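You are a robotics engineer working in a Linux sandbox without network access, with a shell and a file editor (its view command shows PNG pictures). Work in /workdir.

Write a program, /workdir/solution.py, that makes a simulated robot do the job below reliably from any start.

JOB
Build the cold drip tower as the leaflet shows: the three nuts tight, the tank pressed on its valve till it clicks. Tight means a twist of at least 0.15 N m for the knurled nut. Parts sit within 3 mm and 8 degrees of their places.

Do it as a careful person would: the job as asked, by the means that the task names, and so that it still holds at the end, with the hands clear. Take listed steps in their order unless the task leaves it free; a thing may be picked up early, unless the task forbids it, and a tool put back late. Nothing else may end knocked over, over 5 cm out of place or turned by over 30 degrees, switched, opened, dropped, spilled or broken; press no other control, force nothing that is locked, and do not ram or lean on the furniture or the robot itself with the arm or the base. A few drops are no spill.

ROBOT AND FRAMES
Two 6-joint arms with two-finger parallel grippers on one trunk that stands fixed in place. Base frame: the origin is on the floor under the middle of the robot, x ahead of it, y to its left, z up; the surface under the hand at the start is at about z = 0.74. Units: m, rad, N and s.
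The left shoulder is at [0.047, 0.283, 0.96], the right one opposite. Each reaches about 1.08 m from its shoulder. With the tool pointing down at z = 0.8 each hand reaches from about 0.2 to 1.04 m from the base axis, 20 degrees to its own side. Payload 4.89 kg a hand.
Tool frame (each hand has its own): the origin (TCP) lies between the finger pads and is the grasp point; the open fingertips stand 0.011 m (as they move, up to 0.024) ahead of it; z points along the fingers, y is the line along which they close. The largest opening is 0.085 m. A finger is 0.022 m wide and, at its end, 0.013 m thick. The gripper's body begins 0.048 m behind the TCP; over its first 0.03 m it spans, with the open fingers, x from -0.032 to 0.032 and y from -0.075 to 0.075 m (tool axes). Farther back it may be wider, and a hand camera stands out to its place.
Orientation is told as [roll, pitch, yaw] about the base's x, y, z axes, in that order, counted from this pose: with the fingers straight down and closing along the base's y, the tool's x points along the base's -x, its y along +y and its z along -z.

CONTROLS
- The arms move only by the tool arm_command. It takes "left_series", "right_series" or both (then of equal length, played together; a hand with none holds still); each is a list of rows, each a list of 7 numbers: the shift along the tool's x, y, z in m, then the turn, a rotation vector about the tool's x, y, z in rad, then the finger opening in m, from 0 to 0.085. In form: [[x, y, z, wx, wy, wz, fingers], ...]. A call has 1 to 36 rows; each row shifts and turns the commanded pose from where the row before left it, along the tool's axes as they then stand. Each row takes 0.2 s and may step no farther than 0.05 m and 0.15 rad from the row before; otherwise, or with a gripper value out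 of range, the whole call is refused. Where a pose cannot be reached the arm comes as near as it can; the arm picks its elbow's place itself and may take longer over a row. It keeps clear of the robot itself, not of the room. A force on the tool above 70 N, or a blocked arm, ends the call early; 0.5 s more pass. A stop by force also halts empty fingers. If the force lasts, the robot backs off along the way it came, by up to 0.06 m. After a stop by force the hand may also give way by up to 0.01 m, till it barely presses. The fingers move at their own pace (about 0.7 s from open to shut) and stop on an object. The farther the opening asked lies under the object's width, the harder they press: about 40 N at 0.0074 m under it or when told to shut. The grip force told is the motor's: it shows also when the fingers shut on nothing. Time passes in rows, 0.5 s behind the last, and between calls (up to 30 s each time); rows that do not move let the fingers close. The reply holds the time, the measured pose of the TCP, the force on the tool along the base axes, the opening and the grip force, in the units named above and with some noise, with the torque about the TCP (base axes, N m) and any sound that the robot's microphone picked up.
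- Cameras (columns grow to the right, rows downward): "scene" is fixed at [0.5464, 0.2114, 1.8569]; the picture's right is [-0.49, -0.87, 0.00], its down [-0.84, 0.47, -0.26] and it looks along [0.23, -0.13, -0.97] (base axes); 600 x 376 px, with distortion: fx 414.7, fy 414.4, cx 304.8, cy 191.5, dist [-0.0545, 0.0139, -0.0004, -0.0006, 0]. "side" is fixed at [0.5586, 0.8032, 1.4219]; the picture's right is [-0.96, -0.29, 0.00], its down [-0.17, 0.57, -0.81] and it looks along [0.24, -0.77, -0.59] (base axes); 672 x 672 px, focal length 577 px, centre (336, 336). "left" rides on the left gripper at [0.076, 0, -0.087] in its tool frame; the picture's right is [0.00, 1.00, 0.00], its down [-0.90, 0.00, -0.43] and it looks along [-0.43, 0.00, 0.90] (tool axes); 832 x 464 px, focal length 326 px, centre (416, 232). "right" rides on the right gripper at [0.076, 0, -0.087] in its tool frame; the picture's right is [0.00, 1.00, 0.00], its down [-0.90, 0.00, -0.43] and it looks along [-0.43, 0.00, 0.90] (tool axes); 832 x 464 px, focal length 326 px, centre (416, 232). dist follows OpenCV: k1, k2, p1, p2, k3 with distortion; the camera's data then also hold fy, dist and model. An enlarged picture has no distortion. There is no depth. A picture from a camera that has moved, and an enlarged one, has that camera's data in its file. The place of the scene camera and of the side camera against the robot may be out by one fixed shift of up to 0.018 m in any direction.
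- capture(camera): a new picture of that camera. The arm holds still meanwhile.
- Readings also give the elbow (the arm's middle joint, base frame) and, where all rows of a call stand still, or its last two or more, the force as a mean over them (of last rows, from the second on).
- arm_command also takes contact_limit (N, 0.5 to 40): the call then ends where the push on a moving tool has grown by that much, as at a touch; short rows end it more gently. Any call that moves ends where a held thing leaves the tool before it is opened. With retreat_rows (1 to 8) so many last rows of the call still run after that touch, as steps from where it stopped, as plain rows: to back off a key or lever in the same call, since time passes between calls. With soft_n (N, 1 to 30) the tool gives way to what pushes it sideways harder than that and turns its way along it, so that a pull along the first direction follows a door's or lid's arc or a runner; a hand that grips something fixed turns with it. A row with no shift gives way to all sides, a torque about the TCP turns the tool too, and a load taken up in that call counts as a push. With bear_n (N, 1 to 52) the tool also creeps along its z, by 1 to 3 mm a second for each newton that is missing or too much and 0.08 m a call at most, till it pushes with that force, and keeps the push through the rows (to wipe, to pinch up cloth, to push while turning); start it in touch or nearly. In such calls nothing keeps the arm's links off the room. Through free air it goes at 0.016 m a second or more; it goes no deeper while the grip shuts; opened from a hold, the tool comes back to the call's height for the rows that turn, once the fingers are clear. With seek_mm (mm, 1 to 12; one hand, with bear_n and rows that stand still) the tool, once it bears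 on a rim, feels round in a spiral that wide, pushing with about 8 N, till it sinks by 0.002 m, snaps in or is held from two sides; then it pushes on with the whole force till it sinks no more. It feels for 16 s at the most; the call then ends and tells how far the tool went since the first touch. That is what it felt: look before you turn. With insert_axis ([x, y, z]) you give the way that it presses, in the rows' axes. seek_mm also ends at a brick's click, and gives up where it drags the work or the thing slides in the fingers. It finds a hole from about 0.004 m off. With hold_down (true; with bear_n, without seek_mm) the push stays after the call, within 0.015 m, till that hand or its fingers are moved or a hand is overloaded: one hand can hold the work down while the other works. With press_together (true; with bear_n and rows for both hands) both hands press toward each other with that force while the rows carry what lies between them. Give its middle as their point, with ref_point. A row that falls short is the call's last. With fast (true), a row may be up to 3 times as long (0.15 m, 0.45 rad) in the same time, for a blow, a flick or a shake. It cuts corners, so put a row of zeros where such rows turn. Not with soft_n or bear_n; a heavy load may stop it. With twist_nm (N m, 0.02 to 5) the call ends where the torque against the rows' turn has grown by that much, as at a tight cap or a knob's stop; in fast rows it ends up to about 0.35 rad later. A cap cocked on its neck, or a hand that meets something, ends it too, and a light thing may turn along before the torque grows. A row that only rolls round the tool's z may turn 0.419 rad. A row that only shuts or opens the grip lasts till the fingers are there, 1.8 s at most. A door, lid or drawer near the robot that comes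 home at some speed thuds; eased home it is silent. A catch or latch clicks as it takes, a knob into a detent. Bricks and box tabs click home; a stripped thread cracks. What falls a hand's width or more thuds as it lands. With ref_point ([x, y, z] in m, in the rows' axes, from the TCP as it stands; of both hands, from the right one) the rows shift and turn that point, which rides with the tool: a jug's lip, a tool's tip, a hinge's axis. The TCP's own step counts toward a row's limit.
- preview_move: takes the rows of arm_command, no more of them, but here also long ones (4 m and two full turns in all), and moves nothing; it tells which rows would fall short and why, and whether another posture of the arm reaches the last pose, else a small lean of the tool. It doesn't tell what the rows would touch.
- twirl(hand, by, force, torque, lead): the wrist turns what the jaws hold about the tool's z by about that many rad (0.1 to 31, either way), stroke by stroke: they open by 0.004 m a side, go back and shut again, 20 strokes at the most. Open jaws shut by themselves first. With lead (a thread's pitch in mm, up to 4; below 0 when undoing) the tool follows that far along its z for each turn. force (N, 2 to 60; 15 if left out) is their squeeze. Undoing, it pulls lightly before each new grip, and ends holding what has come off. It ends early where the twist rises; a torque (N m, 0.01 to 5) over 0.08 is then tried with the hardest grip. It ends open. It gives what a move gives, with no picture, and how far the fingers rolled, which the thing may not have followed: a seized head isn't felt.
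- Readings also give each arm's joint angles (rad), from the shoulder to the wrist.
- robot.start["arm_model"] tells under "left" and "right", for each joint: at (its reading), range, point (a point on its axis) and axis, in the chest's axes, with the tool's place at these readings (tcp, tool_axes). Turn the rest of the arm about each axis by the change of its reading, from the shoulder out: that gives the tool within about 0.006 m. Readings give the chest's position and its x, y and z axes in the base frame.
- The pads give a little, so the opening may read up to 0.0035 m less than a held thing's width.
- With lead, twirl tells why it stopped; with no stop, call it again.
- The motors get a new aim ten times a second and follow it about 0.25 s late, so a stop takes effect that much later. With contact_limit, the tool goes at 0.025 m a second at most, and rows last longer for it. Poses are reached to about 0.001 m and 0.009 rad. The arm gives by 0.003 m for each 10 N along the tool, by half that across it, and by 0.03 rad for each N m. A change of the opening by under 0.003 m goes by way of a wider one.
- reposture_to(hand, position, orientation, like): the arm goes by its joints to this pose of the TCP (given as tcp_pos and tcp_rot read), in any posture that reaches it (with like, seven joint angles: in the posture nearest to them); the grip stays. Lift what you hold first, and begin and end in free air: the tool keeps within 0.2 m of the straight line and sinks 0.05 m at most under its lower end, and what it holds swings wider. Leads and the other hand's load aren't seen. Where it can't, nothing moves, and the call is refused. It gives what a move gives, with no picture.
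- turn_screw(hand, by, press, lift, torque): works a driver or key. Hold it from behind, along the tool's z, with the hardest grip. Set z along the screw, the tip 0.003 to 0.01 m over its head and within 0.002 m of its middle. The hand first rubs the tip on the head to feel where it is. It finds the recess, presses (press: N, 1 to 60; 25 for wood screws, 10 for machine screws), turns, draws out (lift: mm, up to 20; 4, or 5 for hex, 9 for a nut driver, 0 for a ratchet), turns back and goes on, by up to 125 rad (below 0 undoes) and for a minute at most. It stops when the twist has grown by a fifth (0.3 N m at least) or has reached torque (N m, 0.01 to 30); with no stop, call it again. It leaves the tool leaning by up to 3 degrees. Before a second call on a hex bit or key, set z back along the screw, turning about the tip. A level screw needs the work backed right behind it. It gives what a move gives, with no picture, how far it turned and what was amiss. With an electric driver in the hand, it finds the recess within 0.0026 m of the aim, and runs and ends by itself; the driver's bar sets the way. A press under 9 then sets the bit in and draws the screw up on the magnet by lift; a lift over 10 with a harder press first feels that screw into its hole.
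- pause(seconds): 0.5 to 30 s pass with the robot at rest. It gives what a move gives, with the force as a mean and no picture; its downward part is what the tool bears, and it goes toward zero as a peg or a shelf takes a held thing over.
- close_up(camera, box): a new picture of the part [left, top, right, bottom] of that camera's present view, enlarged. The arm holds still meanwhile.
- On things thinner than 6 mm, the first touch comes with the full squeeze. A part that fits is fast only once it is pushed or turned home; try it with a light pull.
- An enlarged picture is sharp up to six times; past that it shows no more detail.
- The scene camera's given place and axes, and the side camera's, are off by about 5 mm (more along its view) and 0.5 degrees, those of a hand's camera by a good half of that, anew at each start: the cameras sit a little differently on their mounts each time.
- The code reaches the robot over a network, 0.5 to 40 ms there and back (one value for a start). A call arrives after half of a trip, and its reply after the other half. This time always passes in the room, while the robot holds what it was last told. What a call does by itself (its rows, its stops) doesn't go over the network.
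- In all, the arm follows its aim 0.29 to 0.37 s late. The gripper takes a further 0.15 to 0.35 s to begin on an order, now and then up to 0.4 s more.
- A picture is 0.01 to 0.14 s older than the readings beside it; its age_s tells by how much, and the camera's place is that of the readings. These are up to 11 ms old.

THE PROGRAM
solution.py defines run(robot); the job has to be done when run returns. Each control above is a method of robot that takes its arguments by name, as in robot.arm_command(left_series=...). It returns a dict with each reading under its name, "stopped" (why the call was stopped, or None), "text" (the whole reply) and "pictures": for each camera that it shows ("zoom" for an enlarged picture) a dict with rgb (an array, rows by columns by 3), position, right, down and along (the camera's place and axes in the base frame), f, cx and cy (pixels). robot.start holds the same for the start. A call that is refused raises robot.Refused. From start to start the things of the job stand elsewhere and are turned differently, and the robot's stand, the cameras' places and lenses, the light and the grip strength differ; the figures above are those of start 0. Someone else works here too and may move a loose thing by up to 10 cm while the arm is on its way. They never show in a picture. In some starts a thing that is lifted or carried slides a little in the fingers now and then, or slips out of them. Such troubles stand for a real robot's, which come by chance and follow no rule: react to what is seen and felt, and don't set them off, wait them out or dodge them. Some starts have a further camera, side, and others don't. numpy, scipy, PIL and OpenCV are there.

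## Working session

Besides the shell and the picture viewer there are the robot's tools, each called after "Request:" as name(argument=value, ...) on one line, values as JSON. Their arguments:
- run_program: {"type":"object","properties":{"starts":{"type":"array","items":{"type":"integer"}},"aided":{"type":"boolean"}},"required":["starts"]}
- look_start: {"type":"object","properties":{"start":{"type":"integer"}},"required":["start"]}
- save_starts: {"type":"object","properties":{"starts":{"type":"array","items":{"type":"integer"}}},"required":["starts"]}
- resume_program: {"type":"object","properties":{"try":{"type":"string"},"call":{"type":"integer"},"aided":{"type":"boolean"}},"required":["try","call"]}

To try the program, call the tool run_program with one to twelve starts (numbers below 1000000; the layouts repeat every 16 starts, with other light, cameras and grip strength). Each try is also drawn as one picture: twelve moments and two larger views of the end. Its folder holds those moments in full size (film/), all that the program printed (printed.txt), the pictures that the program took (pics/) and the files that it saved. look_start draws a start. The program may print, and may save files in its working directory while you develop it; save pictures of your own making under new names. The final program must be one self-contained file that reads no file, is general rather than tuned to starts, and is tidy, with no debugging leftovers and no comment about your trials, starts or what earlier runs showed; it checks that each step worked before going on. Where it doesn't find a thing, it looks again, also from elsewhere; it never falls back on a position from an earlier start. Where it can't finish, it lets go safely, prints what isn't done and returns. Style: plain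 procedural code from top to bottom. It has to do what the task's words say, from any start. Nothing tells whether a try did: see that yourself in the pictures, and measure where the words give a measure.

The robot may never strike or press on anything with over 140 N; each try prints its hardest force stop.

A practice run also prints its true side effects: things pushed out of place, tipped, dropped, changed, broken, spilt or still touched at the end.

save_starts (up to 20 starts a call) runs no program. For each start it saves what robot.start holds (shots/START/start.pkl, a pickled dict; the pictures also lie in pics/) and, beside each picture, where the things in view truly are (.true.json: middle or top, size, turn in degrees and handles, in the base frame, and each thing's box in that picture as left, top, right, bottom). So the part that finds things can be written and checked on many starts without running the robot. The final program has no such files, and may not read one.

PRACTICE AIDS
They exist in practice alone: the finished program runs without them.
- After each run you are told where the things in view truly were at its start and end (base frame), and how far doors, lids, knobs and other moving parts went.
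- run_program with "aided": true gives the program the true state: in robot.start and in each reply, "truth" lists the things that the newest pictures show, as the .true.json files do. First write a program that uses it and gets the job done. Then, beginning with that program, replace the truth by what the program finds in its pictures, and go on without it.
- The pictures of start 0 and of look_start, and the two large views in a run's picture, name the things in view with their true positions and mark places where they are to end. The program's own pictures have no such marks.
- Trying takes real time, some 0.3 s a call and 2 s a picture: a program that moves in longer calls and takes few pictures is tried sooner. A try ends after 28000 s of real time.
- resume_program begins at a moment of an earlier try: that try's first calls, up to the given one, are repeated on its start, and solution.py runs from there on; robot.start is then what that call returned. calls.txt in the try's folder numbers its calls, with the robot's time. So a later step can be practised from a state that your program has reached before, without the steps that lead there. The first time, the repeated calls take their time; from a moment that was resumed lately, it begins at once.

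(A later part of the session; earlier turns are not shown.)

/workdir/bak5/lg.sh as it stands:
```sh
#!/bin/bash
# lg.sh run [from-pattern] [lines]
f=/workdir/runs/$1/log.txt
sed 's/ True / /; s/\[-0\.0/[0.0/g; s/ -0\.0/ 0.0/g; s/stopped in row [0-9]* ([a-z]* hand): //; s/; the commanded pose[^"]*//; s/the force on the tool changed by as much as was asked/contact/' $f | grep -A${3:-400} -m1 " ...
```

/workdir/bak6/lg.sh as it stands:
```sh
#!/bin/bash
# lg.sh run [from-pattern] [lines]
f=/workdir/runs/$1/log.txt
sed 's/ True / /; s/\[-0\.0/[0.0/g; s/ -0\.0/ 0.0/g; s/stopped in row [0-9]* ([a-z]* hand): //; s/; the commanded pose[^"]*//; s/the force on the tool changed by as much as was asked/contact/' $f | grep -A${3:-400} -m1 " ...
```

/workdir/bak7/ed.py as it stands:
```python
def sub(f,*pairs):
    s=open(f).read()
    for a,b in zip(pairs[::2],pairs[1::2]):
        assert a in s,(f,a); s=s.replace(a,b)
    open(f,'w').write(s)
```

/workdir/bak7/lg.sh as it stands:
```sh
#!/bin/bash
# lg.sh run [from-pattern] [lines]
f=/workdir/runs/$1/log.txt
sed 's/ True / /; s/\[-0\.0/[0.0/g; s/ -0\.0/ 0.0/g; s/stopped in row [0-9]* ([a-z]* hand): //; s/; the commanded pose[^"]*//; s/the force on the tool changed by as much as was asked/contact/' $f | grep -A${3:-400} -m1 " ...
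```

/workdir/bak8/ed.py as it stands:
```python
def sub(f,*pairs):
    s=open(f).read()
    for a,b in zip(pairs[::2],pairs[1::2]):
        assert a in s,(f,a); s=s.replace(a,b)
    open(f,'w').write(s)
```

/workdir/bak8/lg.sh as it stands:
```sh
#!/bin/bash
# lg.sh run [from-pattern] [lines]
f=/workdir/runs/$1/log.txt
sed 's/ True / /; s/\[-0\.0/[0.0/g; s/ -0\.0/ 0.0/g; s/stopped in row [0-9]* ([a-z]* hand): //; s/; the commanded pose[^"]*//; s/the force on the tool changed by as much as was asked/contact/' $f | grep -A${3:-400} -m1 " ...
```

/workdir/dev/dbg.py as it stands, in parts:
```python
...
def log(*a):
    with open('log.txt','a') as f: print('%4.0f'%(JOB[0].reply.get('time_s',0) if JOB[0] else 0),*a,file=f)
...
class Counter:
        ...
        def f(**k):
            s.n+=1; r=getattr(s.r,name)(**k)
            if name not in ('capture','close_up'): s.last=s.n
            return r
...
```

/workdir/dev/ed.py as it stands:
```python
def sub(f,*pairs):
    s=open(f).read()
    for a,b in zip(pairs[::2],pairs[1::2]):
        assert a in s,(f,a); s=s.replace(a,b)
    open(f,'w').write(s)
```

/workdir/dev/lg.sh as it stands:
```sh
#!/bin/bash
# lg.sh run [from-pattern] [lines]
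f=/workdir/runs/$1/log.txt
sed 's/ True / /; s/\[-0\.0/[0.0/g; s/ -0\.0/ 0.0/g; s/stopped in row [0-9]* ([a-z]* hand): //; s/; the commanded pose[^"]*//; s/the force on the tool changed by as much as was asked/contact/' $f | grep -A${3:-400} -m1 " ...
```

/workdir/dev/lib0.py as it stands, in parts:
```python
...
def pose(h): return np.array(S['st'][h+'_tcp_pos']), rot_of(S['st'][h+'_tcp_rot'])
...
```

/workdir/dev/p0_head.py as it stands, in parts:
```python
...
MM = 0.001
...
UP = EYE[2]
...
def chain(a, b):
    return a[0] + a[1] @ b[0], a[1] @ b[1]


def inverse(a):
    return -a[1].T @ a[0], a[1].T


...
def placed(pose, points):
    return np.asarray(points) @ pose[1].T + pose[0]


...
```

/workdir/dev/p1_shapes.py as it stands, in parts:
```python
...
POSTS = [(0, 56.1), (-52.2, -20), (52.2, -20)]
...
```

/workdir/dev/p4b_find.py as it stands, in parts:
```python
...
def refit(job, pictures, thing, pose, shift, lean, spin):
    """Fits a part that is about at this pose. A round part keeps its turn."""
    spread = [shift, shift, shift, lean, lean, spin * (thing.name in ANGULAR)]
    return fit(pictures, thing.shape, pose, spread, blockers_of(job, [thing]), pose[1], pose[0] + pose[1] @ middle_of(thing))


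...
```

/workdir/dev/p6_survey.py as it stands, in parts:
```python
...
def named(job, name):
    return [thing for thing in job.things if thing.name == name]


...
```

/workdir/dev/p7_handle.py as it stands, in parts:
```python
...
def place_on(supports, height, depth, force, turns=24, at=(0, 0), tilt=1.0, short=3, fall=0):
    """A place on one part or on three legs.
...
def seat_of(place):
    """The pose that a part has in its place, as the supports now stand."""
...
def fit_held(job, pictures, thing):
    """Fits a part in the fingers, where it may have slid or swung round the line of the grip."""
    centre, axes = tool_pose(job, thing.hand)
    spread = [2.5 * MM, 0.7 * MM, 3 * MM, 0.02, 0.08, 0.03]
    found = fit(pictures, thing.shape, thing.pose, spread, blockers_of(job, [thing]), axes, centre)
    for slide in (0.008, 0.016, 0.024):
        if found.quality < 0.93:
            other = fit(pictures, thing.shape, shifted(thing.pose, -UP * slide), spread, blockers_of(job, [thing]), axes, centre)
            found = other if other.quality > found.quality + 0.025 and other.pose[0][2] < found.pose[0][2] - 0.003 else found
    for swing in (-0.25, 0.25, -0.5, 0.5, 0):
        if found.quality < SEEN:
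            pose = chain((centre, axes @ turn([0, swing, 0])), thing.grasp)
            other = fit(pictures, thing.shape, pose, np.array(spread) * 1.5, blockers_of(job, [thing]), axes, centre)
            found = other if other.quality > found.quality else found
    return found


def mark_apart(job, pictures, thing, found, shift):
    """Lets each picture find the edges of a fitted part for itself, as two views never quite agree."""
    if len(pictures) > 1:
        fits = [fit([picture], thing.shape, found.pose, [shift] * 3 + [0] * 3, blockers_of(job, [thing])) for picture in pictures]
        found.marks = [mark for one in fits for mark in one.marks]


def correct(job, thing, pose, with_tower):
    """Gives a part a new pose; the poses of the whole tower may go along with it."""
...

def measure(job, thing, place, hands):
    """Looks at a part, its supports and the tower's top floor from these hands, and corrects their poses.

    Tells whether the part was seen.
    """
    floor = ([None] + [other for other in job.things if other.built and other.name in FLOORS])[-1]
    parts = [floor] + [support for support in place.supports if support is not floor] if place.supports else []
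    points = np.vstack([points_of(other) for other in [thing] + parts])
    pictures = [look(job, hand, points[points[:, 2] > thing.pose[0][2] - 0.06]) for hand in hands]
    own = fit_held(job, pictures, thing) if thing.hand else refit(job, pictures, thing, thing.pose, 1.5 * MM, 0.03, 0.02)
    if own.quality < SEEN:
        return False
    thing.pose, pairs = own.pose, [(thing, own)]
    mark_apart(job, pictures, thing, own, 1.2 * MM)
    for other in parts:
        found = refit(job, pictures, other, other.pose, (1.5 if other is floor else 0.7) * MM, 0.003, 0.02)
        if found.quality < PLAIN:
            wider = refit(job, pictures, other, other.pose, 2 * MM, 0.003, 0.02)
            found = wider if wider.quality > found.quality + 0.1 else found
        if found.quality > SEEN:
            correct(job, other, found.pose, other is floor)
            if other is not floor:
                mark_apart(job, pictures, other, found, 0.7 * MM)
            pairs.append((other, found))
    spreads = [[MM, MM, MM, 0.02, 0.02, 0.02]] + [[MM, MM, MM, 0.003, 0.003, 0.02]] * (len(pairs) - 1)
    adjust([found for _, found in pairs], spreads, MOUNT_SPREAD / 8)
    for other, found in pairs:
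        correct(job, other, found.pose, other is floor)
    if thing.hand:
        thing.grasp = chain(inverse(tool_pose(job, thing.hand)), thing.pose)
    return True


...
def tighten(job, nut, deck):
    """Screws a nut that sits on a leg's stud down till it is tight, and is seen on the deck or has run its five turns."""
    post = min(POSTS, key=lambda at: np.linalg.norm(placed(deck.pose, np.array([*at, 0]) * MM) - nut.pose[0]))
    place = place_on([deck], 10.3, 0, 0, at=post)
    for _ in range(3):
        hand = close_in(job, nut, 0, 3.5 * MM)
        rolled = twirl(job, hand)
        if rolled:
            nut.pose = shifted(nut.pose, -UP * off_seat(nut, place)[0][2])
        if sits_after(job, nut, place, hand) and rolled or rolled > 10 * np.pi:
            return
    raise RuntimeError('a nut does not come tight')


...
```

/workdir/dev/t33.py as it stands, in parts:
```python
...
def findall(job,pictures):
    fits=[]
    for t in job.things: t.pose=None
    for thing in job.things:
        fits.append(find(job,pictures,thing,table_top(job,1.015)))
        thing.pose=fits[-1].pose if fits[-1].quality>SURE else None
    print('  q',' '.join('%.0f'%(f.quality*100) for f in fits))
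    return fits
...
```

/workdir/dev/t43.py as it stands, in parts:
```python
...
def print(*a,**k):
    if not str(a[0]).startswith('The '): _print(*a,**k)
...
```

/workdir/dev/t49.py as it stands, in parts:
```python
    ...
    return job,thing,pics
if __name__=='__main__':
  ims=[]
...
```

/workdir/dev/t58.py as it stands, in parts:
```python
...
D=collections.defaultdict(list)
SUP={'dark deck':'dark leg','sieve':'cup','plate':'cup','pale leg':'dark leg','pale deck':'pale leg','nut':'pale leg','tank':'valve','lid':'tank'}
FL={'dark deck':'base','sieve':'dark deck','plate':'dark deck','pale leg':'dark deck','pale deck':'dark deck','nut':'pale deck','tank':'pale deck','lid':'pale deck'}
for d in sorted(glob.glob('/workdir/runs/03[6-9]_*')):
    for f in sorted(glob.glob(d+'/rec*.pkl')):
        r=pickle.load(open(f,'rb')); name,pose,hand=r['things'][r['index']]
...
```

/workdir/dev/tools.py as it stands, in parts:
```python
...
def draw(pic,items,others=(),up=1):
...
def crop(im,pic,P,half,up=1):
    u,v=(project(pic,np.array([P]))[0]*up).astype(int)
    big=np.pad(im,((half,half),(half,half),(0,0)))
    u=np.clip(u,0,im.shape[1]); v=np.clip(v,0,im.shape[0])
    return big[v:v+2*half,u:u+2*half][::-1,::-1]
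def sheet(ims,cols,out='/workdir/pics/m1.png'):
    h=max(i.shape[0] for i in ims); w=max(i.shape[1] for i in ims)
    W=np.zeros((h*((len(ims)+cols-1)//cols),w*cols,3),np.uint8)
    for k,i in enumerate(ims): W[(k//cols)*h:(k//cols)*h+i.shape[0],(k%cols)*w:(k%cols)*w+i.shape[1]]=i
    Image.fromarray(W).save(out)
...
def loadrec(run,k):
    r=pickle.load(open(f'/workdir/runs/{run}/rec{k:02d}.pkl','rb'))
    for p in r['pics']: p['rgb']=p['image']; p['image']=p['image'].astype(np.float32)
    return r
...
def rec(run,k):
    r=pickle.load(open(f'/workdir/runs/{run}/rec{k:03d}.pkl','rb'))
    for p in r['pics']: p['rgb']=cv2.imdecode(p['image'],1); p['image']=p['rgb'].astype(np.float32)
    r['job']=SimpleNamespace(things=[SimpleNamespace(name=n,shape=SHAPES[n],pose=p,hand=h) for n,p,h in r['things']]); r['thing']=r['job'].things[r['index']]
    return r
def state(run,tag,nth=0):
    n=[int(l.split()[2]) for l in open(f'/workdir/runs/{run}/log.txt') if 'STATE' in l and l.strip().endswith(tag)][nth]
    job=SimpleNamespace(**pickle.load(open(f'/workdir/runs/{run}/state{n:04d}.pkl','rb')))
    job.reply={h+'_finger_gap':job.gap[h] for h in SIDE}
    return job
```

```bash
cd /workdir/dev; python3 t58.py; ./lg.sh 039_start284 "MOVE pale deck" 130 190 | grep -v STATE | head -120
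```

```text
dark deck 264 foot [0.6 1.2 2.1 2.4] top [0.6 1.  1.8 2.3] ['037_start260']
sieve 80 foot [0.6 1.2 1.5 1.6] top [0.5 1.  1.2 1.2] []
plate 78 foot [0.7 1.3 1.5 1.5] top [0.5 1.1 1.3 1.4] []
pale leg 323 foot [0.6 1.3 2.9 4.3] top [0.6 1.  1.3 2.2] []
pale deck 231 foot [0.6 1.1 1.4 1.5] top [0.8 1.3 1.8 2.1] []
nut 301 foot [ 1.4  8.6  9.6 10.1] top [1.4 8.3 9.  9.2] ['036_start250', '037_start258', '039_start284']
tank 64 foot [0.6 1.  1.9 2. ] top [0.6 1.  1.9 1.9] []
lid 64 foot [0.9 1.4 2.1 2.2] top [0.8 1.3 1.9 2. ] []
 724 == MOVE pale deck [699.4 338.8 761.7] y-92.2 l0.8 to [760.5 68.6 954.9] y-90.0 l0.0
 731   hover p93 p94 d [-3.0 -0.3 0.0] l0.2 TRUE[2.5 0.0 -0.7] y-92 l0
 741   pick left tilt 45 w62  gap 0.0604 31.7
 751   meas36 H91 d100 p97 p96 p92 moved [0.1 0.3 -0.8] seat moved [-0.2 0.0 -0.5] off [-0.6 0.2 36.3] y2.6 l0.2 TRUE[0.2 0.3 0.3] y-87 l0
 758   meas37 H91 d98 p100 p97 p95 moved [-0.1 0.1 0.1] seat moved [0.0 0.0 -0.1] off [-0.3 -0.2 25.2] y-0.1 l0.2 TRUE[0.8 0.7 -0.5] y-90 l0
 768   lower [-0.5 0.6 0.5] from [-0.1 0.2 24.8] F [0.6, -0.4, 1.0] stop
 772   meas38 p83 d97 p88 p95 p95 moved [-0.7 0.5 0.6] seat moved [0.1 -0.4 0.3] off [-0.8 0.8 0.2] y-0.1 l0.1 TRUE[0.3 0.0 0.1] y-90 l0
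 772   => pale deck [759.6 69.0 954.9] y-90.4 l0.1 seat [-0.8 0.8 0.2]
 772 == MOVE nut [856.8 -100.2 738.5] y0.0 l6.5 to [816.3 67.6 971.8] y89.0 l0.0
 780   hover n83 n97 d [-1.7 -0.1 0.0] l1.5 
 792   pick right tilt 14 w24  gap 0.0235 33.5
 793   DROP nut [828.8 -129.5 812.7] y-1.4 l2.3
 838   look_again nut n95 n68 n63 n72 [822.8 -29.2 756.0] y180.0 l179.3
 838   => False nut [822.8 -29.2 756.0] y180.0 l179.3 seat [6.5 -96.8 -215.8]
 838 == MOVE nut [822.8 -29.2 756.0] y180.0 l179.3 to [736.0 -172.0 745.0] y180.0 l0.0
 838   => False nut [822.8 -29.2 756.0] y180.0 l179.3 seat [86.8 142.8 11.0]
 838 == MOVE nut [822.8 -29.2 756.0] y180.0 l179.3 to [724.0 -364.0 745.0] y180.0 l0.0
 838   => False nut [822.8 -29.2 756.0] y180.0 l179.3 seat [98.8 334.8 11.0]
 838 == MOVE nut [822.8 -29.2 756.0] y180.0 l179.3 to [724.0 -424.0 740.0] y180.0 l0.0
 838   => False nut [822.8 -29.2 756.0] y180.0 l179.3 seat [98.8 394.8 16.0]
 838 == MOVE nut [822.8 -29.2 756.0] y180.0 l179.3 to [676.0 -220.0 745.0] y180.0 l0.0
 838   => False nut [822.8 -29.2 756.0] y180.0 l179.3 seat [146.8 190.8 11.0]
 838 == MOVE nut [822.8 -29.2 756.0] y180.0 l179.3 to [664.0 -112.0 740.0] y180.0 l0.0
 838   => False nut [822.8 -29.2 756.0] y180.0 l179.3 seat [158.8 82.8 16.0]
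 838 == MOVE nut [822.8 -29.2 756.0] y180.0 l179.3 to [724.0 -484.0 740.0] y180.0 l0.0
 838   => False nut [822.8 -29.2 756.0] y180.0 l179.3 seat [98.8 454.8 16.0]
 838 == MOVE nut [822.8 -29.2 756.0] y180.0 l179.3 to [724.0 -112.0 740.0] y180.0 l0.0
 838   => False nut [822.8 -29.2 756.0] y180.0 l179.3 seat [98.8 82.8 16.0]
 838 == MOVE nut [822.8 -29.2 756.0] y180.0 l179.3 to [676.0 -304.0 745.0] y180.0 l0.0
 838   => False nut [822.8 -29.2 756.0] y180.0 l179.3 seat [146.8 274.8 11.0]
 838 == MOVE nut [822.8 -29.2 756.0] y180.0 l179.3 to [724.0 -424.0 757.0] y180.0 l90.0
 850   hover n82 n80 d [-0.1 -1.6 0.0] l179.4 
 859   pick right tilt 42 w24  gap 0.0218 30.4
 866   meas39 H90 moved [0.0 0.3 -3.4] seat moved [0.0 0.0 0.0] off [-0.6 0.1 9.1] y0.1 l91.8 
 872   lower [0.2 -0.3 -3.5] from [-0.3 0.0 3.1] F [-0.1, 0.4, 1.5] stop
 875   => nut [724.2 -424.3 753.5] y90.0 l89.6 seat [0.2 -0.3 -3.5]
 875 == MOVE nut [724.2 -424.3 753.5] y90.0 l89.6 to [816.3 67.6 971.8] y89.0 l0.0
 879   hover n77 n94 d [-2.6 0.8 0.0] l92.0 
 887   pick False right tilt 32 w24  gap 0.0363 0.1
 888   hover n91 n92 d [-0.3 -0.1 0.0] l92.0 
 898   pick False right tilt 30 w24  gap 0.0363 0.0
 900   hover n91 n92 d [-0.2 -0.2 0.0] l92.1 
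 909   pick False right tilt 30 w24  gap 0.0363 0.1
 911   hover n89 n92 d [0.1 0.1 0.0] l92.1 
 919   pick False right tilt 30 w24  gap 0.0363 0.1
 921   hover n88 n88 d [0.2 0.0 0.0] l92.1 
 932   pick right tilt 30 w24  gap 0.0221 29.0
 946   meas40 H84 p91 p92 moved [1.9 1.0 -3.1] seat moved [1.2 -0.6 -0.2] off [1.6 1.5 17.1] y0.0 l1.2 
 950   meas41 H86 p91 p82 moved [-0.1 -0.1 -0.1] seat moved [0.5 -0.7 -0.3] off [-0.8 0.8 8.2] y0.0 l0.6 
 956   lower [0.4 -0.3 5.5] from [-0.1 -0.4 6.8] F [0.2, -0.3, 1.4] stop
 957   meas42 H81 p90 p82 moved [-0.3 0.3 0.0] seat moved [0.2 -0.8 -0.1] off [0.0 0.8 10.9] y0.0 l0.3 
 960   meas43 H83 p89 p74 p79 moved [0.2 0.0 0.2] seat moved [0.5 -0.6 0.6] off [-0.1 0.2 7.0] y0.0 l0.2 
 965   lower [0.0 -0.5 5.4] from [-0.2 0.3 7.3] F [0.8, 0.2, 1.1] stop
 966   meas44 H86 p91 p94 moved [-0.1 -0.1 -0.3] seat moved [0.4 -0.4 -0.8] off [-0.4 -0.1 11.0] y0.0 l0.4 
 971   meas45 H81 p91 p93 moved [0.1 0.0 -0.1] seat moved [0.3 -0.5 -0.1] off [-0.4 1.7 6.7] y-0.0 l0.5 
 977   lower [0.0 0.7 5.9] from [-0.2 0.5 7.4] F [0.6, -1.1, 0.2] stop
 978   meas46 H81 p91 p88 moved [0.1 0.0 0.1] seat moved [0.1 -0.1 -0.1] off [-0.2 0.7 11.1] y0.0 l0.4 
 985   meas47 H85 p90 p92 moved [-0.2 0.1 0.1] seat moved [0.0 -0.2 -0.1] off [0.4 0.2 7.8] y0.0 l0.5 
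 991   lower [0.7 -1.6 6.2] from [0.8 -1.2 7.8] F [0.2, 0.7, 0.3] stop
 992   meas48 H83 p89 p83 moved [0.1 -0.2 0.1] seat moved [0.3 -0.2 0.0] off [0.6 -1.2 10.6] y0.0 l0.3 
 995   meas49 H83 p89 p91 moved [0.1 0.2 -0.2] seat moved [0.0 -0.2 0.0] off [-0.8 0.7 7.2] y0.0 l0.3 
1001   lower [-1.6 -0.1 6.0] from [-1.4 -0.1 8.0] F [0.8, 0.7, 0.0] stop
1002   meas50 H90 p89 p86 moved [0.1 -0.1 0.1] seat moved [0.0 0.2 0.0] off [-1.6 -0.5 11.0] y0.0 l0.4 
1007   meas51 H86 p90 p94 moved [-0.2 0.1 -0.2] seat moved [0.0 -0.2 0.1] off [1.2 1.3 7.0] y0.0 l0.4 
1012   lower [1.6 1.3 6.2] from [1.2 1.1 7.7] F [-0.9, -0.8, 1.4] stop
1013   meas52 H77 p89 p90 moved [0.0 -0.1 0.1] seat moved [0.1 0.0 -0.2] off [1.4 1.2 11.0] y0.0 l0.3 
1018   meas53 H84 p89 p88 moved [0.0 0.0 -0.1] seat moved [0.1 -0.2 0.0] off [0.0 -1.0 7.5] y0.0 l0.4 
1024   lower [0.1 -1.5 6.1] from [0.1 -1.6 7.2] F [0.2, 0.0, 0.8] stop
1025   meas54 H84 p90 p94 moved [0.0 -0.1 0.2] seat moved [-0.1 0.1 0.0] off [0.1 -1.6 11.5] y0.0 l0.4 
1031   meas55 H88 p90 p91 moved [0.0 0.2 0.1] seat moved [0.0 0.1 -0.2] off [-0.5 2.1 7.4] y0.0 l0.7 
1039   lower [-1.2 1.1 6.4] from [-1.1 1.3 7.1] F [-0.2, -0.1, 0.7] stop
1040   meas56 H94 p90 p86 moved [0.3 -0.1 0.1] seat moved [0.1 0.0 0.3] off [-1.4 1.2 10.5] y0.0 l0.3 
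1040   => False nut [818.7 64.7 981.2] y-47.7 l0.3 seat [-1.4 1.2 10.5]
1040 == MOVE nut [818.7 64.7 981.2] y-47.7 l0.3 to [724.0 -160.0 745.0] y-47.7 l0.0
1048   meas57 H92 moved [0.4 0.2 -1.3] seat moved [0.0 0.0 0.0] off [-0.2 -0.7 13.7] y0.0 l0.9 
1056   lower [-0.5 1.3 4.5] from [0.3 0.7 4.4] F [1.3, 1.3, 3.1] stop
1059   meas58 n93 moved [-2.7 -0.6 -1.9] seat moved [0.0 0.0 0.0] off [-2.7 -0.6 -1.9] y0.0 l2.1 
1059   => nut [721.3 -160.6 743.1] y-62.2 l2.1 seat [-2.7 -0.6 -1.9]
1059 == MOVE nut [721.3 -160.6 743.1] y-62.2 l2.1 to [820.1 63.5 970.7] y88.3 l0.0
1070   hover n88 n89 d [-0.5 1.7 0.0] l0.1 
1075   pick False right tilt 15 w24  gap 0.0334 0.1
1080   hover n81 n83 d [1.6 -0.6 0.0] l0.1 
1091   pick False right tilt 38 w24  gap 0.0334 0.0
1098   hover n89 n86 d [-2.9 -0.1 0.0] l0.2 
1103   pick False right tilt 38 w24  gap 0.0334 0.0
1108   hover n77 n80 d [1.9 0.9 0.0] l0.1 
1117   pick right tilt 38 w24  gap 0.0236 32.8
1124   meas59 H81 p86 p43 p61 moved [-1.8 -0.3 2.0] seat moved [3.6 2.1 -0.6] off [-5.2 -2.2 21.8] y0.0 l0.8 
1135   meas60 H85 p83 p78 p76 moved [0.2 -0.1 -0.1] seat moved [-0.2 0.1 0.2] off [-0.3 0.1 7.6] y0.0 l0.5 
1140   lower [-0.1 0.1 7.0] from [0.1 0.2 7.7] F [0.0, -0.3, 0.5] stop
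1141   meas61 H78 p78 p79 p69 p67 moved [-0.1 -0.3 0.1] seat moved [-0.1 0.0 0.4] off [0.0 0.1 9.9] y0.0 l0.3 
1143   meas62 H75 p67 p67 p77 p75 moved [0.2 0.1 -0.2] seat moved [0.2 -0.1 1.5] off [0.0 0.2 5.7] y0.0 l0.3 
1149   lower [0.3 0.0 4.8] from [0.2 -0.2 7.5] F [0.5, 0.1, 0.8] stop
1150   meas63 H85 p88 p79 p80 moved [-0.7 0.1 0.4] seat moved [0.1 0.0 -1.7] off [-0.6 -0.1 12.9] y0.0 l0.2 
1155   meas64 H81 p69 p68 p80 moved [0.6 0.1 -0.3] seat moved [0.1 0.0 -0.1] off [0.8 1.2 7.1] y0.0 l0.4 
1162   lower [-0.6 0.1 6.6] from [-0.5 0.9 7.3] F [0.3, 0.6, -0.9] stop
1163   meas65 H77 p76 p77 p79 p79 moved [0.1 -0.1 0.0] seat moved [-0.2 0.0 -0.1] off [-0.1 0.0 10.8] y0.0 l0.4 
1171   meas66 H73 p67 p67 p84 moved [0.2 0.1 -0.2] seat moved [0.5 -0.2 -0.3] off [0.8 -0.3 7.7] y0.0 l0.2 
1175   lower [0.9 -0.3 6.8] from [0.9 -1.1 7.7] F [1.3, 0.0, 0.7] stop
1176   meas67 H72 p60 p61 p71 p72 moved [-0.6 0.1 0.4] seat moved [-0.4 0.2 0.2] off [0.6 -0.6 10.5] y0.0 l0.1 
1182   meas68 H80 p81 p87 moved [0.3 -0.3 -0.2] seat moved [0.4 0.0 0.8] off [-1.9 -0.1 6.9] y0.0 l0.1 
1185   lower [-1.1 0.1 5.8] from [-1.2 -0.1 7.4] F [-1.3, 0.7, 0.3] stop
1186   meas69 H80 p69 p70 p73 p65 moved [-0.3 0.2 0.1] seat moved [-0.6 0.0 -0.8] off [-0.7 0.2 12.0] y0.0 l0.2 
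1190   meas70 H79 p74 p74 p84 moved [0.4 0.0 0.1] seat moved [0.0 0.1 0.3] off [1.7 0.5 7.0] y0.0 l0.3 
1199   lower [0.9 0.5 6.6] from [0.9 0.5 7.4] F [1.1, -0.7, 1.2] stop
1200   meas71 H86 p81 p74 p79 moved [-0.7 -0.5 0.2] seat moved [0.2 -0.1 -0.2] off [-0.1 0.1 11.7] y0.0 l0.2 
1205   meas72 H82 p77 p76 p96 moved [0.4 0.3 -0.3] seat moved [0.2 0.0 0.2] off [-0.4 -0.9 6.8] y0.0 l0.5 
1210   lower [-0.6 -1.2 6.5] from [-0.4 -1.1 7.3] F [0.0, 0.8, 1.0] stop
1211   meas73 H75 p66 p66 p79 p63 moved [-0.2 -0.3 -0.1] seat moved [0.5 0.0 -0.1] off [-1.1 -1.6 10.2] y0.0 l0.1 
1214   meas74 H69 p70 p69 p67 p67 moved [-0.2 0.1 0.1] seat moved [-0.2 0.1 0.3] off [-0.8 1.9 6.7] y0.0 l0.6 
1222   lower [-0.6 1.9 6.6] from [-0.5 1.9 7.2] F [0.0, 0.4, 0.3] stop
1223   meas75 H75 p77 p78 p71 p74 moved [0.3 0.2 0.4] seat moved [-0.4 -0.1 -0.5] off [0.4 1.4 11.2] y0.0 l0.6 
1223   => False nut [824.0 67.0 981.5] y-92.6 l0.6 seat [0.4 1.4 11.2]
1223 == MOVE nut [824.0 67.0 981.5] y-92.6 l0.6 to [736.0 -172.0 745.0] y-92.6 l0.0
1232   meas76 H99 moved [-0.6 -0.3 -0.3] seat moved [0.0 0.0 0.0] off [0.6 -1.2 13.8] y0.0 l0.9 
1236   lower [0.2 -0.1 -0.1] from [0.3 0.1 2.0] F [-0.5, 0.4, 0.4] stop
1239   meas77 n93 moved [0.9 0.3 -0.3] seat moved [0.0 0.0 0.0] off [0.9 0.3 -0.3] y0.0 l1.5 
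```

```bash
cd /workdir; cp -r dev bak9; cd dev; python3 - <<'E'
from ed import sub
sub('p7_handle.py',
'''def measure(job, thing, place, hands):''',
'''def post_near(floor, thing):
    """The post or the middle of a floor (x, y in mm) that is nearest to a part."""
    return min(POSTS + [(0, 0)], key=lambda at: np.linalg.norm(placed(inverse(floor.pose), thing.pose[0])[:2] - np.array(at) * MM))


def centred(thing, floor):
    """The pose of a part of the tower, shifted so that its axis meets the floor where it belongs."""
    post, axis = placed(floor.pose, np.array([*post_near(floor, thing), 0]) * MM), thing.pose[1][:, 2]
    return post + axis * (thing.pose[0][2] - post[2]) / axis[2], thing.pose[1]


def measure(job, thing, place, hands):''',
'''    for other in parts:
        found = refit(job, pictures, other, other.pose, (1.5 if other is floor else 0.7) * MM, 0.003, 0.02)
''',
'''    for other in parts:
        other.pose = other.pose if other is floor else centred(other, floor)
        found = refit(job, pictures, other, other.pose, (1.5 if other is floor else 0.7) * MM, 0.003, 0.02)
''',
'''            correct(job, other, found.pose, other is floor)
            if other is not floor:
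                mark_apart(job, pictures, other, found, 0.7 * MM)
            pairs.append((other, found))
    spreads = [[MM, MM, MM, 0.02, 0.02, 0.02]] + [[MM, MM, MM, 0.003, 0.003, 0.02]] * (len(pairs) - 1)
''',
'''            if other is floor:
                correct(job, floor, found.pose, True)
            else:
                mark_apart(job, pictures, other, found, 0.7 * MM)
                found.pose = other.pose[0], found.pose[1]
            pairs.append((other, found))
    spreads = [[MM, MM, MM, 0.02, 0.02, 0.02]]
    spreads += [[MM if other is floor else 0.6 * MM] * 3 + [0.003, 0.003, 0.02] for other, _ in pairs[1:]]
''',
'''    post = min(POSTS, key=lambda at: np.linalg.norm(placed(deck.pose, np.array([*at, 0]) * MM) - nut.pose[0]))
    place = place_on([deck], 10.3, 0, 0, at=post)
''','''    place = place_on([deck], 10.3, 0, 0, at=post_near(deck, nut))
''')
E
cat > t59.py <<'E'
from tools import *
import re,collections
from multiprocessing import Pool
ORDER=['base','carafe','dark leg','dark deck','cup','sieve','plate','pale leg','pale deck','nut','valve','tank','lid']
def one(a):
    run,k=a
    r=rec(run,k); job=r['job']; th=r['thing']
    if not th.hand or th.pose[0][2]<0.82 or th.name not in sys.argv[2].split(','): return
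    after=[t.pose for t in job.things]
    base=job.things[0]
    for t,p in zip(job.things,r['before']):
        t.pose=p; t.built=t is not th and np.linalg.norm((p[0]-base.pose[0])[:2])<0.075 and ORDER.index(t.name)<=ORDER.index(th.name)
    S={'dark deck':'dark leg','sieve':'cup','plate':'cup','pale leg':'dark leg','pale deck':'pale leg','nut':'pale leg','tank':'valve','lid':'tank'}[th.name]
    sups=[t for t in job.things if t.name==S]
    H={'dark deck':100,'sieve':4.3,'plate':60,'pale leg':110,'pale deck':85,'nut':102,'tank':32,'lid':72.8}[th.name]
    if 'deck' in th.name: sups.sort(key=lambda t:POSTS.index(post_near(base,t)))
    else: sups=[min(sups,key=lambda t:np.linalg.norm((t.pose[0]-th.pose[0])[:2]))]
    place=place_on(sups,H,5,3)
    pics={p['hand']:p for p in r['pics']}
    g=globals(); g['look']=lambda job,hand,*a:pics[hand]; g['tool_pose']=lambda job,hand:pics[hand]['tool']
    th.grasp=chain(inverse(pics[th.hand]['tool']),th.pose)
    ok=measure(job,th,place,[p['hand'] for p in r['pics']])
    new=th.pose[0]-seat_of(place)[0]
    for t,p in zip(job.things,after): t.pose=p
    old=th.pose[0]-seat_of(place)[0]
    L=open(f'/workdir/runs/{run}/log.txt').read().split('\n'); i=[n for n,l in enumerate(L) if ' meas%d '%k in l][0]
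    nxt=[l for l in L[i+1:i+3] if ' lower ' in l or ' meas' in l][:1]
    res=None
    if nxt and 'lower' in nxt[0]: res=float(re.findall(r'\[(.*?)\]',nxt[0])[0].split()[2])
    return run,k,th.name,len(pics),(new-old)*1000,res
if __name__=='__main__':
    jobs=[(os.path.basename(d),int(f[-7:-4])) for d in sorted(glob.glob('/workdir/runs/'+sys.argv[1]+'*')) for f in sorted(glob.glob(d+'/rec*.pkl'))]
    with Pool(os.cpu_count()) as p: R=[x for x in p.map(one,jobs,4) if x]
    D=collections.defaultdict(list)
    for run,k,n,np_,d,res in R:
        if res is not None: D[n,np_,res<{'sieve':26,'tank':4.5}.get(n,3.7)].append(np.linalg.norm(d[:2]))
    for k,v in sorted(D.items()): print(k,len(v),np.percentile(v,[50,90,100]).round(2))
    for x in R:
        if x[5] is not None and np.linalg.norm(x[4][:2])>0.9 and x[0]!='039_start284': print(x[:4],x[4].round(1),x[5])
    print([(x[1],x[4].round(1).tolist()) for x in R if x[0]=='039_start284' and x[2]=='nut'][:8])
E
nproc; time python3 t59.py 03[79] "nut,pale leg,pale deck,dark deck,tank,lid,sieve,plate"
```

```text
2multiprocessing.pool.RemoteTraceback: 
"""
Traceback (most recent call last):
  File "/workdir/dev/t59.py", line 22, in one
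    ok=measure(job,th,place,[p['hand'] for p in r['pics']])
  File "<string>", line 96, in measure
  File "<string>", line 31, in look
  File "<string>", line 213, in tool_pose
AttributeError: 'types.SimpleNamespace' object has no attribute 'reply'
"""

The above exception was the direct cause of the following exception:

Traceback (most recent call last):
  File "/workdir/dev/t59.py", line 33, in <module>
    with Pool(os.cpu_count()) as p: R=[x for x in p.map(one,jobs,4) if x]
                                                  ~~~~~^^^^^^^^^^^^
AttributeError: 'types.SimpleNamespace' object has no attribute 'reply'

real	0m5.021s
user	0m4.811s
sys	0m2.370s
```

```bash
cd /workdir/dev; sed -i 's/g=globals();/g=measure.__globals__;/' t59.py; export OMP_NUM_THREADS=1 OPENBLAS_NUM_THREADS=1; time python3 t59.py 03[79] "nut,pale leg,pale deck,dark deck,tank,lid,sieve,plate"
```

```text
('dark deck', 2, False) 2 [0.25 0.25 0.25]
('dark deck', 2, True) 22 [0.29 0.46 0.64]
('lid', 2, True) 15 [0.07 0.19 0.4 ]
('nut', 2, False) 45 [7.46 7.95 8.88]
('nut', 2, True) 48 [0.16 0.66 2.54]
('pale deck', 2, False) 1 [0.06 0.06 0.06]
('pale deck', 2, True) 19 [0.1  0.29 0.71]
('pale leg', 2, False) 42 [0.33 0.73 1.26]
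('pale leg', 2, True) 57 [0.14 0.52 1.09]
('plate', 2, True) 18 [0.26 0.72 1.43]
('sieve', 2, True) 20 [0.15 0.27 0.32]
('tank', 2, True) 15 [0.14 0.5  0.63]
('037_start256', 42, 'nut', 2) [ 1.8  1.  -0.4] -0.9
('037_start259', 61, 'pale leg', 2) [ 0.6 -1.  -0.3] 11.7
('037_start259', 63, 'pale leg', 2) [ 0.6 -0.8 -0.3] 14.1
('037_start260', 33, 'pale leg', 2) [ 0.4  1.  -0.2] 0.5
('037_start262', 81, 'pale leg', 2) [ 0.5 -1.2  0.8] 12.5
('037_start263', 46, 'nut', 2) [ 2.3  1.  -0.7] -0.8
('039_start285', 29, 'plate', 2) [-1.4  0.2 -0.3] 0.4
[(40, [0.1, -0.4, -0.1]), (41, [1.7, -2.3, -0.6]), (42, [2.2, -2.7, -0.9]), (43, [2.8, -3.5, 0.7]), (44, [2.8, -3.8, -1.1]), (45, [3.1, -4.2, -0.1]), (46, [3.1, -4.3, -1.1]), (47, [3.4, -4.6, -0.5])]
real	2m38.015s
user	5m4.321s
sys	0m4.155s
```

```bash
cd /workdir/dev; cat > t60.py <<'E'
from tools import *
ims=[]
for run,k in (('037_start256',42),('037_start263',46),('039_start284',41)):
    r=rec(run,k); job=r['job']; th=r['thing']
    deck=named(job,'pale deck')[0]; leg=min(named(job,'pale leg'),key=lambda t:np.linalg.norm((t.pose[0]-th.pose[0])[:2]))
    c=centred(leg,deck)
    print(k,deck.pose[0].round(4),leg.pose[0].round(4),c[0].round(4),th.pose[0].round(4),[(p['hand'],p['camera'][0].round(2),round(p['f'])) for p in r['pics']])
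    for p in r['pics']:
        im=draw(p,[(leg.shape,leg.pose),(deck.shape,deck.pose),(th.shape,th.pose)],up=2)
        im2=draw(p,[(leg.shape,c),(deck.shape,deck.pose),(th.shape,th.pose)],up=2)
        ims+=[crop(i,p,placed(leg.pose,UP*0.1),170,2) for i in (im,im2)]
sheet(ims,4)
E
python3 t60.py; ./lg.sh 037_start256 "meas41" 6; ./lg.sh 037_start263 "meas45" 6
```

```text
42 [0.7703 0.0792 0.9545] [0.8283 0.0789 0.8694] [0.8263 0.0787 0.8694] [0.8284 0.0792 0.9786] [('left', array([0.73, 0.11, 1.07]), 419), ('right', array([ 0.59, -0.06,  1.04]), 1090)]
46 [0.7356 0.056  0.9547] [0.7935 0.0558 0.8696] [0.7919 0.0561 0.8696] [0.793  0.0552 0.9798] [('left', array([0.7 , 0.08, 1.07]), 420), ('right', array([ 0.55, -0.08,  1.04]), 1113)]
41 [0.7599 0.0693 0.9547] [0.8183 0.0657 0.8693] [0.8162 0.0684 0.8693] [0.8172 0.0671 0.9795] [('right', array([0.78, 0.01, 1.12]), 524), ('left', array([0.66, 0.29, 1.04]), 1202)]
 753   meas41 H89 p78 p79 p93 moved [-0.9 0.5 1.1] seat moved [0.0 0.0 -0.2] off [-2.0 -1.1 21.2] y0.0 l0.2 
 757   meas42 H93 p76 p75 p96 moved [0.1 0.4 0.3] seat moved [0.2 0.1 0.0] off [-0.1 0.1 7.3] y0.0 l0.4 
 763   lower [-0.6 0.0 -0.9] from [0.0 0.0 7.1] F [-0.3, 0.5, 0.9] stop
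 766   meas43 n86 p83 p0 p0 moved [-1.0 -0.6 -1.1] seat moved [0.9 -0.5 0.0] off [-2.0 0.0 -1.1] y0.0 l0.9 
 766   => nut [827.5 78.5 970.2] y44.9 l0.9 seat [-2.0 0.0 -1.1]
 766 == TIGHTEN
 840     TW l [828.0 79.2 997.4] F [-0.4, -0.7, 0.1] T [0.02, 0.01, 0.01] gap 0.0361 0.1 ['fingers rolled: 18.326', 'strokes: 7']
 741   meas45 H80 p90 p90 moved [0.6 -0.8 -0.5] seat moved [-0.4 0.3 0.2] off [2.0 2.1 17.5] y0.0 l1.3 
 749   meas46 H81 p92 p83 moved [-0.4 0.1 0.1] seat moved [0.5 0.3 -0.3] off [-0.3 -0.3 8.2] y0.0 l0.5 
 756   lower [0.2 -0.7 -0.8] from [-0.3 -0.4 7.6] F [-0.5, 0.1, 0.5] stop
 760   meas47 n85 p85 p0 p0 moved [-0.3 -0.1 -0.9] seat moved [0.6 0.2 0.0] off [-1.0 -0.4 -0.9] y0.0 l0.8 
 760   => nut [793.0 55.4 970.7] y-16.1 l0.8 seat [-1.0 -0.4 -0.9]
 760 == TIGHTEN
 836     TW l [792.6 55.1 999.7] F [-0.3, 0.4, 0.5] T [0.04, 0.02, 0.03] gap 0.036 0.1 ['fingers rolled: 18.326', 'strokes: 7']
```

View /workdir/pics/m1.png

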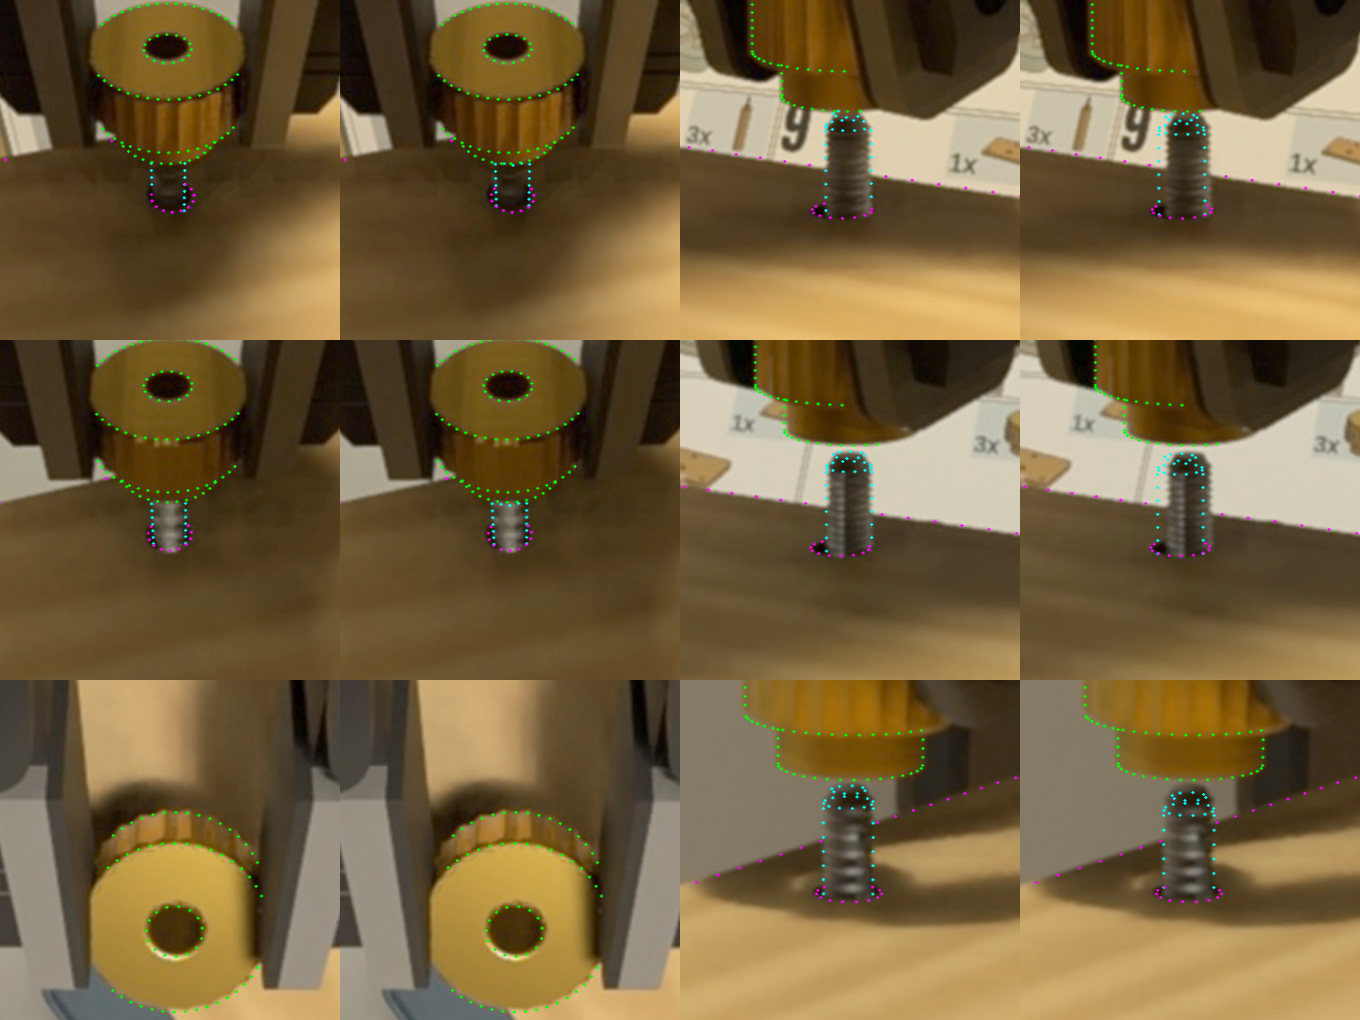

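```bash
cd /workdir/dev; python3 - <<'E'
from ed import sub
sub('p7_handle.py',
'''        other.pose = other.pose if other is floor else centred(other, floor)
''','',
'''                found.pose = other.pose[0], found.pose[1]
''','''                found.pose = centred(other, floor)[0], found.pose[1]  # what the views leave open stays as it should be
''',
'MM if other is floor else 0.6 * MM','MM if other is floor else 0.7 * MM')
E
export OMP_NUM_THREADS=1 OPENBLAS_NUM_THREADS=1; time python3 t59.py 03[79] "nut,plate,lid,tank"
```

```text
('lid', 2, True) 15 [0.07 0.2  0.4 ]
('nut', 2, False) 45 [6.22 7.82 8.3 ]
('nut', 2, True) 48 [0.18 0.63 2.46]
('plate', 2, True) 18 [0.17 0.49 1.46]
('tank', 2, True) 15 [0.14 0.46 0.58]
('037_start256', 42, 'nut', 2) [ 1.3  0.7 -0.3] -0.9
('037_start263', 46, 'nut', 2) [ 2.2  1.  -0.7] -0.8
('039_start285', 29, 'plate', 2) [-1.4  0.2 -0.3] 0.4
[(40, [-0.0, -0.1, -0.0]), (41, [1.6, -2.2, -0.6]), (42, [2.2, -2.6, -0.9]), (43, [2.4, -3.2, -0.5]), (44, [2.7, -3.7, -1.0]), (45, [2.8, -3.9, -0.9]), (46, [3.0, -4.2, -1.1]), (47, [3.2, -4.3, -1.2])]
real	1m10.027s
user	2m14.932s
sys	0m1.400s
```

```bash
cd /workdir/dev; cat > t61.py <<'E'
from t59 import *
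import t59
sys.argv=['', '', 'nut,plate']
g=measure.__globals__
for run,k in (('037_start256',42),('037_start263',46),('039_start285',29),('039_start284',41)):
    c0=g['centred']; a0=g['adjust']
    def adj(fits,spreads,m):
        b=[f.pose[0] for f in fits]; r=a0(fits,spreads,m)
        print('   ',[((f.pose[0]-p)*1000).round(1).tolist() for f,p in zip(fits,b)],[[round(float(m[3].sum()),1) for m in f.marks] for f in fits],{h:(v*1000).round(1).tolist() for h,v in r.items()}); return r
    g['adjust']=adj
    print(run,one((run,k))[4].round(1))
    g['centred']=lambda t,f:t.pose
    print(' no centring',one((run,k))[4].round(1))
    g['centred']=c0; g['adjust']=a0
E
python3 t61.py
```

```text
    [[-0.3, -0.0, 0.0], [-0.1, 0.1, 0.0], [0.8, -0.2, 0.3]] [[45.2, 29.7], [69.8, 151.5], [6.0, 18.3]] {'left': [-0.0, -0.2, 0.0, 0.1, 0.0, -0.1], 'right': [0.1, 0.0, -0.0, -0.1, -0.1, 0.0]}
037_start256 [ 1.3  0.7 -0.3]
    [[-0.1, -0.0, -0.0], [0.1, 0.1, 0.0], [-0.3, -0.2, 0.2]] [[45.2, 29.7], [69.8, 151.5], [6.0, 18.3]] {'left': [0.1, -0.0, 0.1, 0.1, 0.1, -0.1], 'right': [-0.0, 0.0, 0.1, -0.1, -0.2, -0.0]}
 no centring [ 1.1  0.7 -0.3]
    [[0.4, 0.5, -0.1], [-0.1, 0.1, 0.0], [-0.1, -1.0, 0.2]] [[42.9, 28.7], [87.1, 143.3], [4.3, 15.4]] {'left': [-0.0, -0.0, 0.0, -0.1, 0.1, 0.1], 'right': [0.2, -0.0, 0.2, 0.1, 0.2, 0.1]}
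037_start263 [ 2.2  1.  -0.7]
    [[0.5, 0.5, -0.1], [0.1, 0.0, 0.0], [-0.8, -0.5, 0.2]] [[42.9, 28.7], [87.1, 143.3], [4.3, 15.4]] {'left': [-0.1, 0.1, 0.1, -0.1, 0.1, 0.1], 'right': [0.1, -0.0, 0.2, 0.1, 0.1, 0.1]}
 no centring [ 2.1  1.  -0.6]
    [[-0.1, -0.0, -0.1], [-0.2, 0.0, -0.1], [0.7, -0.2, 0.4]] [[35.1, 49.7], [77.4, 118.1], [42.5, 81.9]] {'left': [0.0, -0.1, -0.4, 0.1, -0.1, 0.0], 'right': [-0.1, -0.2, 0.2, 0.0, 0.1, 0.1]}
039_start285 [-1.4  0.2 -0.3]
    [[-0.1, -0.0, -0.1], [-0.2, -0.0, -0.1], [0.6, -0.1, 0.4]] [[35.1, 49.7], [77.4, 118.1], [42.5, 81.9]] {'left': [-0.0, -0.1, -0.3, 0.1, -0.1, 0.0], 'right': [-0.1, -0.2, 0.2, 0.0, 0.1, 0.1]}
 no centring [-1.5  0.2 -0.3]
    [[-0.1, 0.2, -0.2], [-0.1, 0.3, -0.1], [0.1, -0.4, 0.3]] [[35.9, 37.7], [27.2, 133.0], [23.1]] {'left': [-0.0, -0.2, 0.2, 0.2, -0.1, 0.1], 'right': [-0.1, -0.2, -0.2, -0.0, -0.1, -0.1]}
039_start284 [ 1.6 -2.2 -0.6]
    [[-0.1, 0.2, -0.1], [-0.1, 0.3, -0.1], [0.0, -0.3, -0.1]] [[35.9, 37.7], [27.2, 133.0], [23.1]] {'left': [-0.0, -0.1, 0.2, 0.1, -0.1, 0.1], 'right': [-0.0, -0.2, -0.2, -0.0, -0.1, -0.1]}
 no centring [ 0.3 -0.4 -0.1]
```

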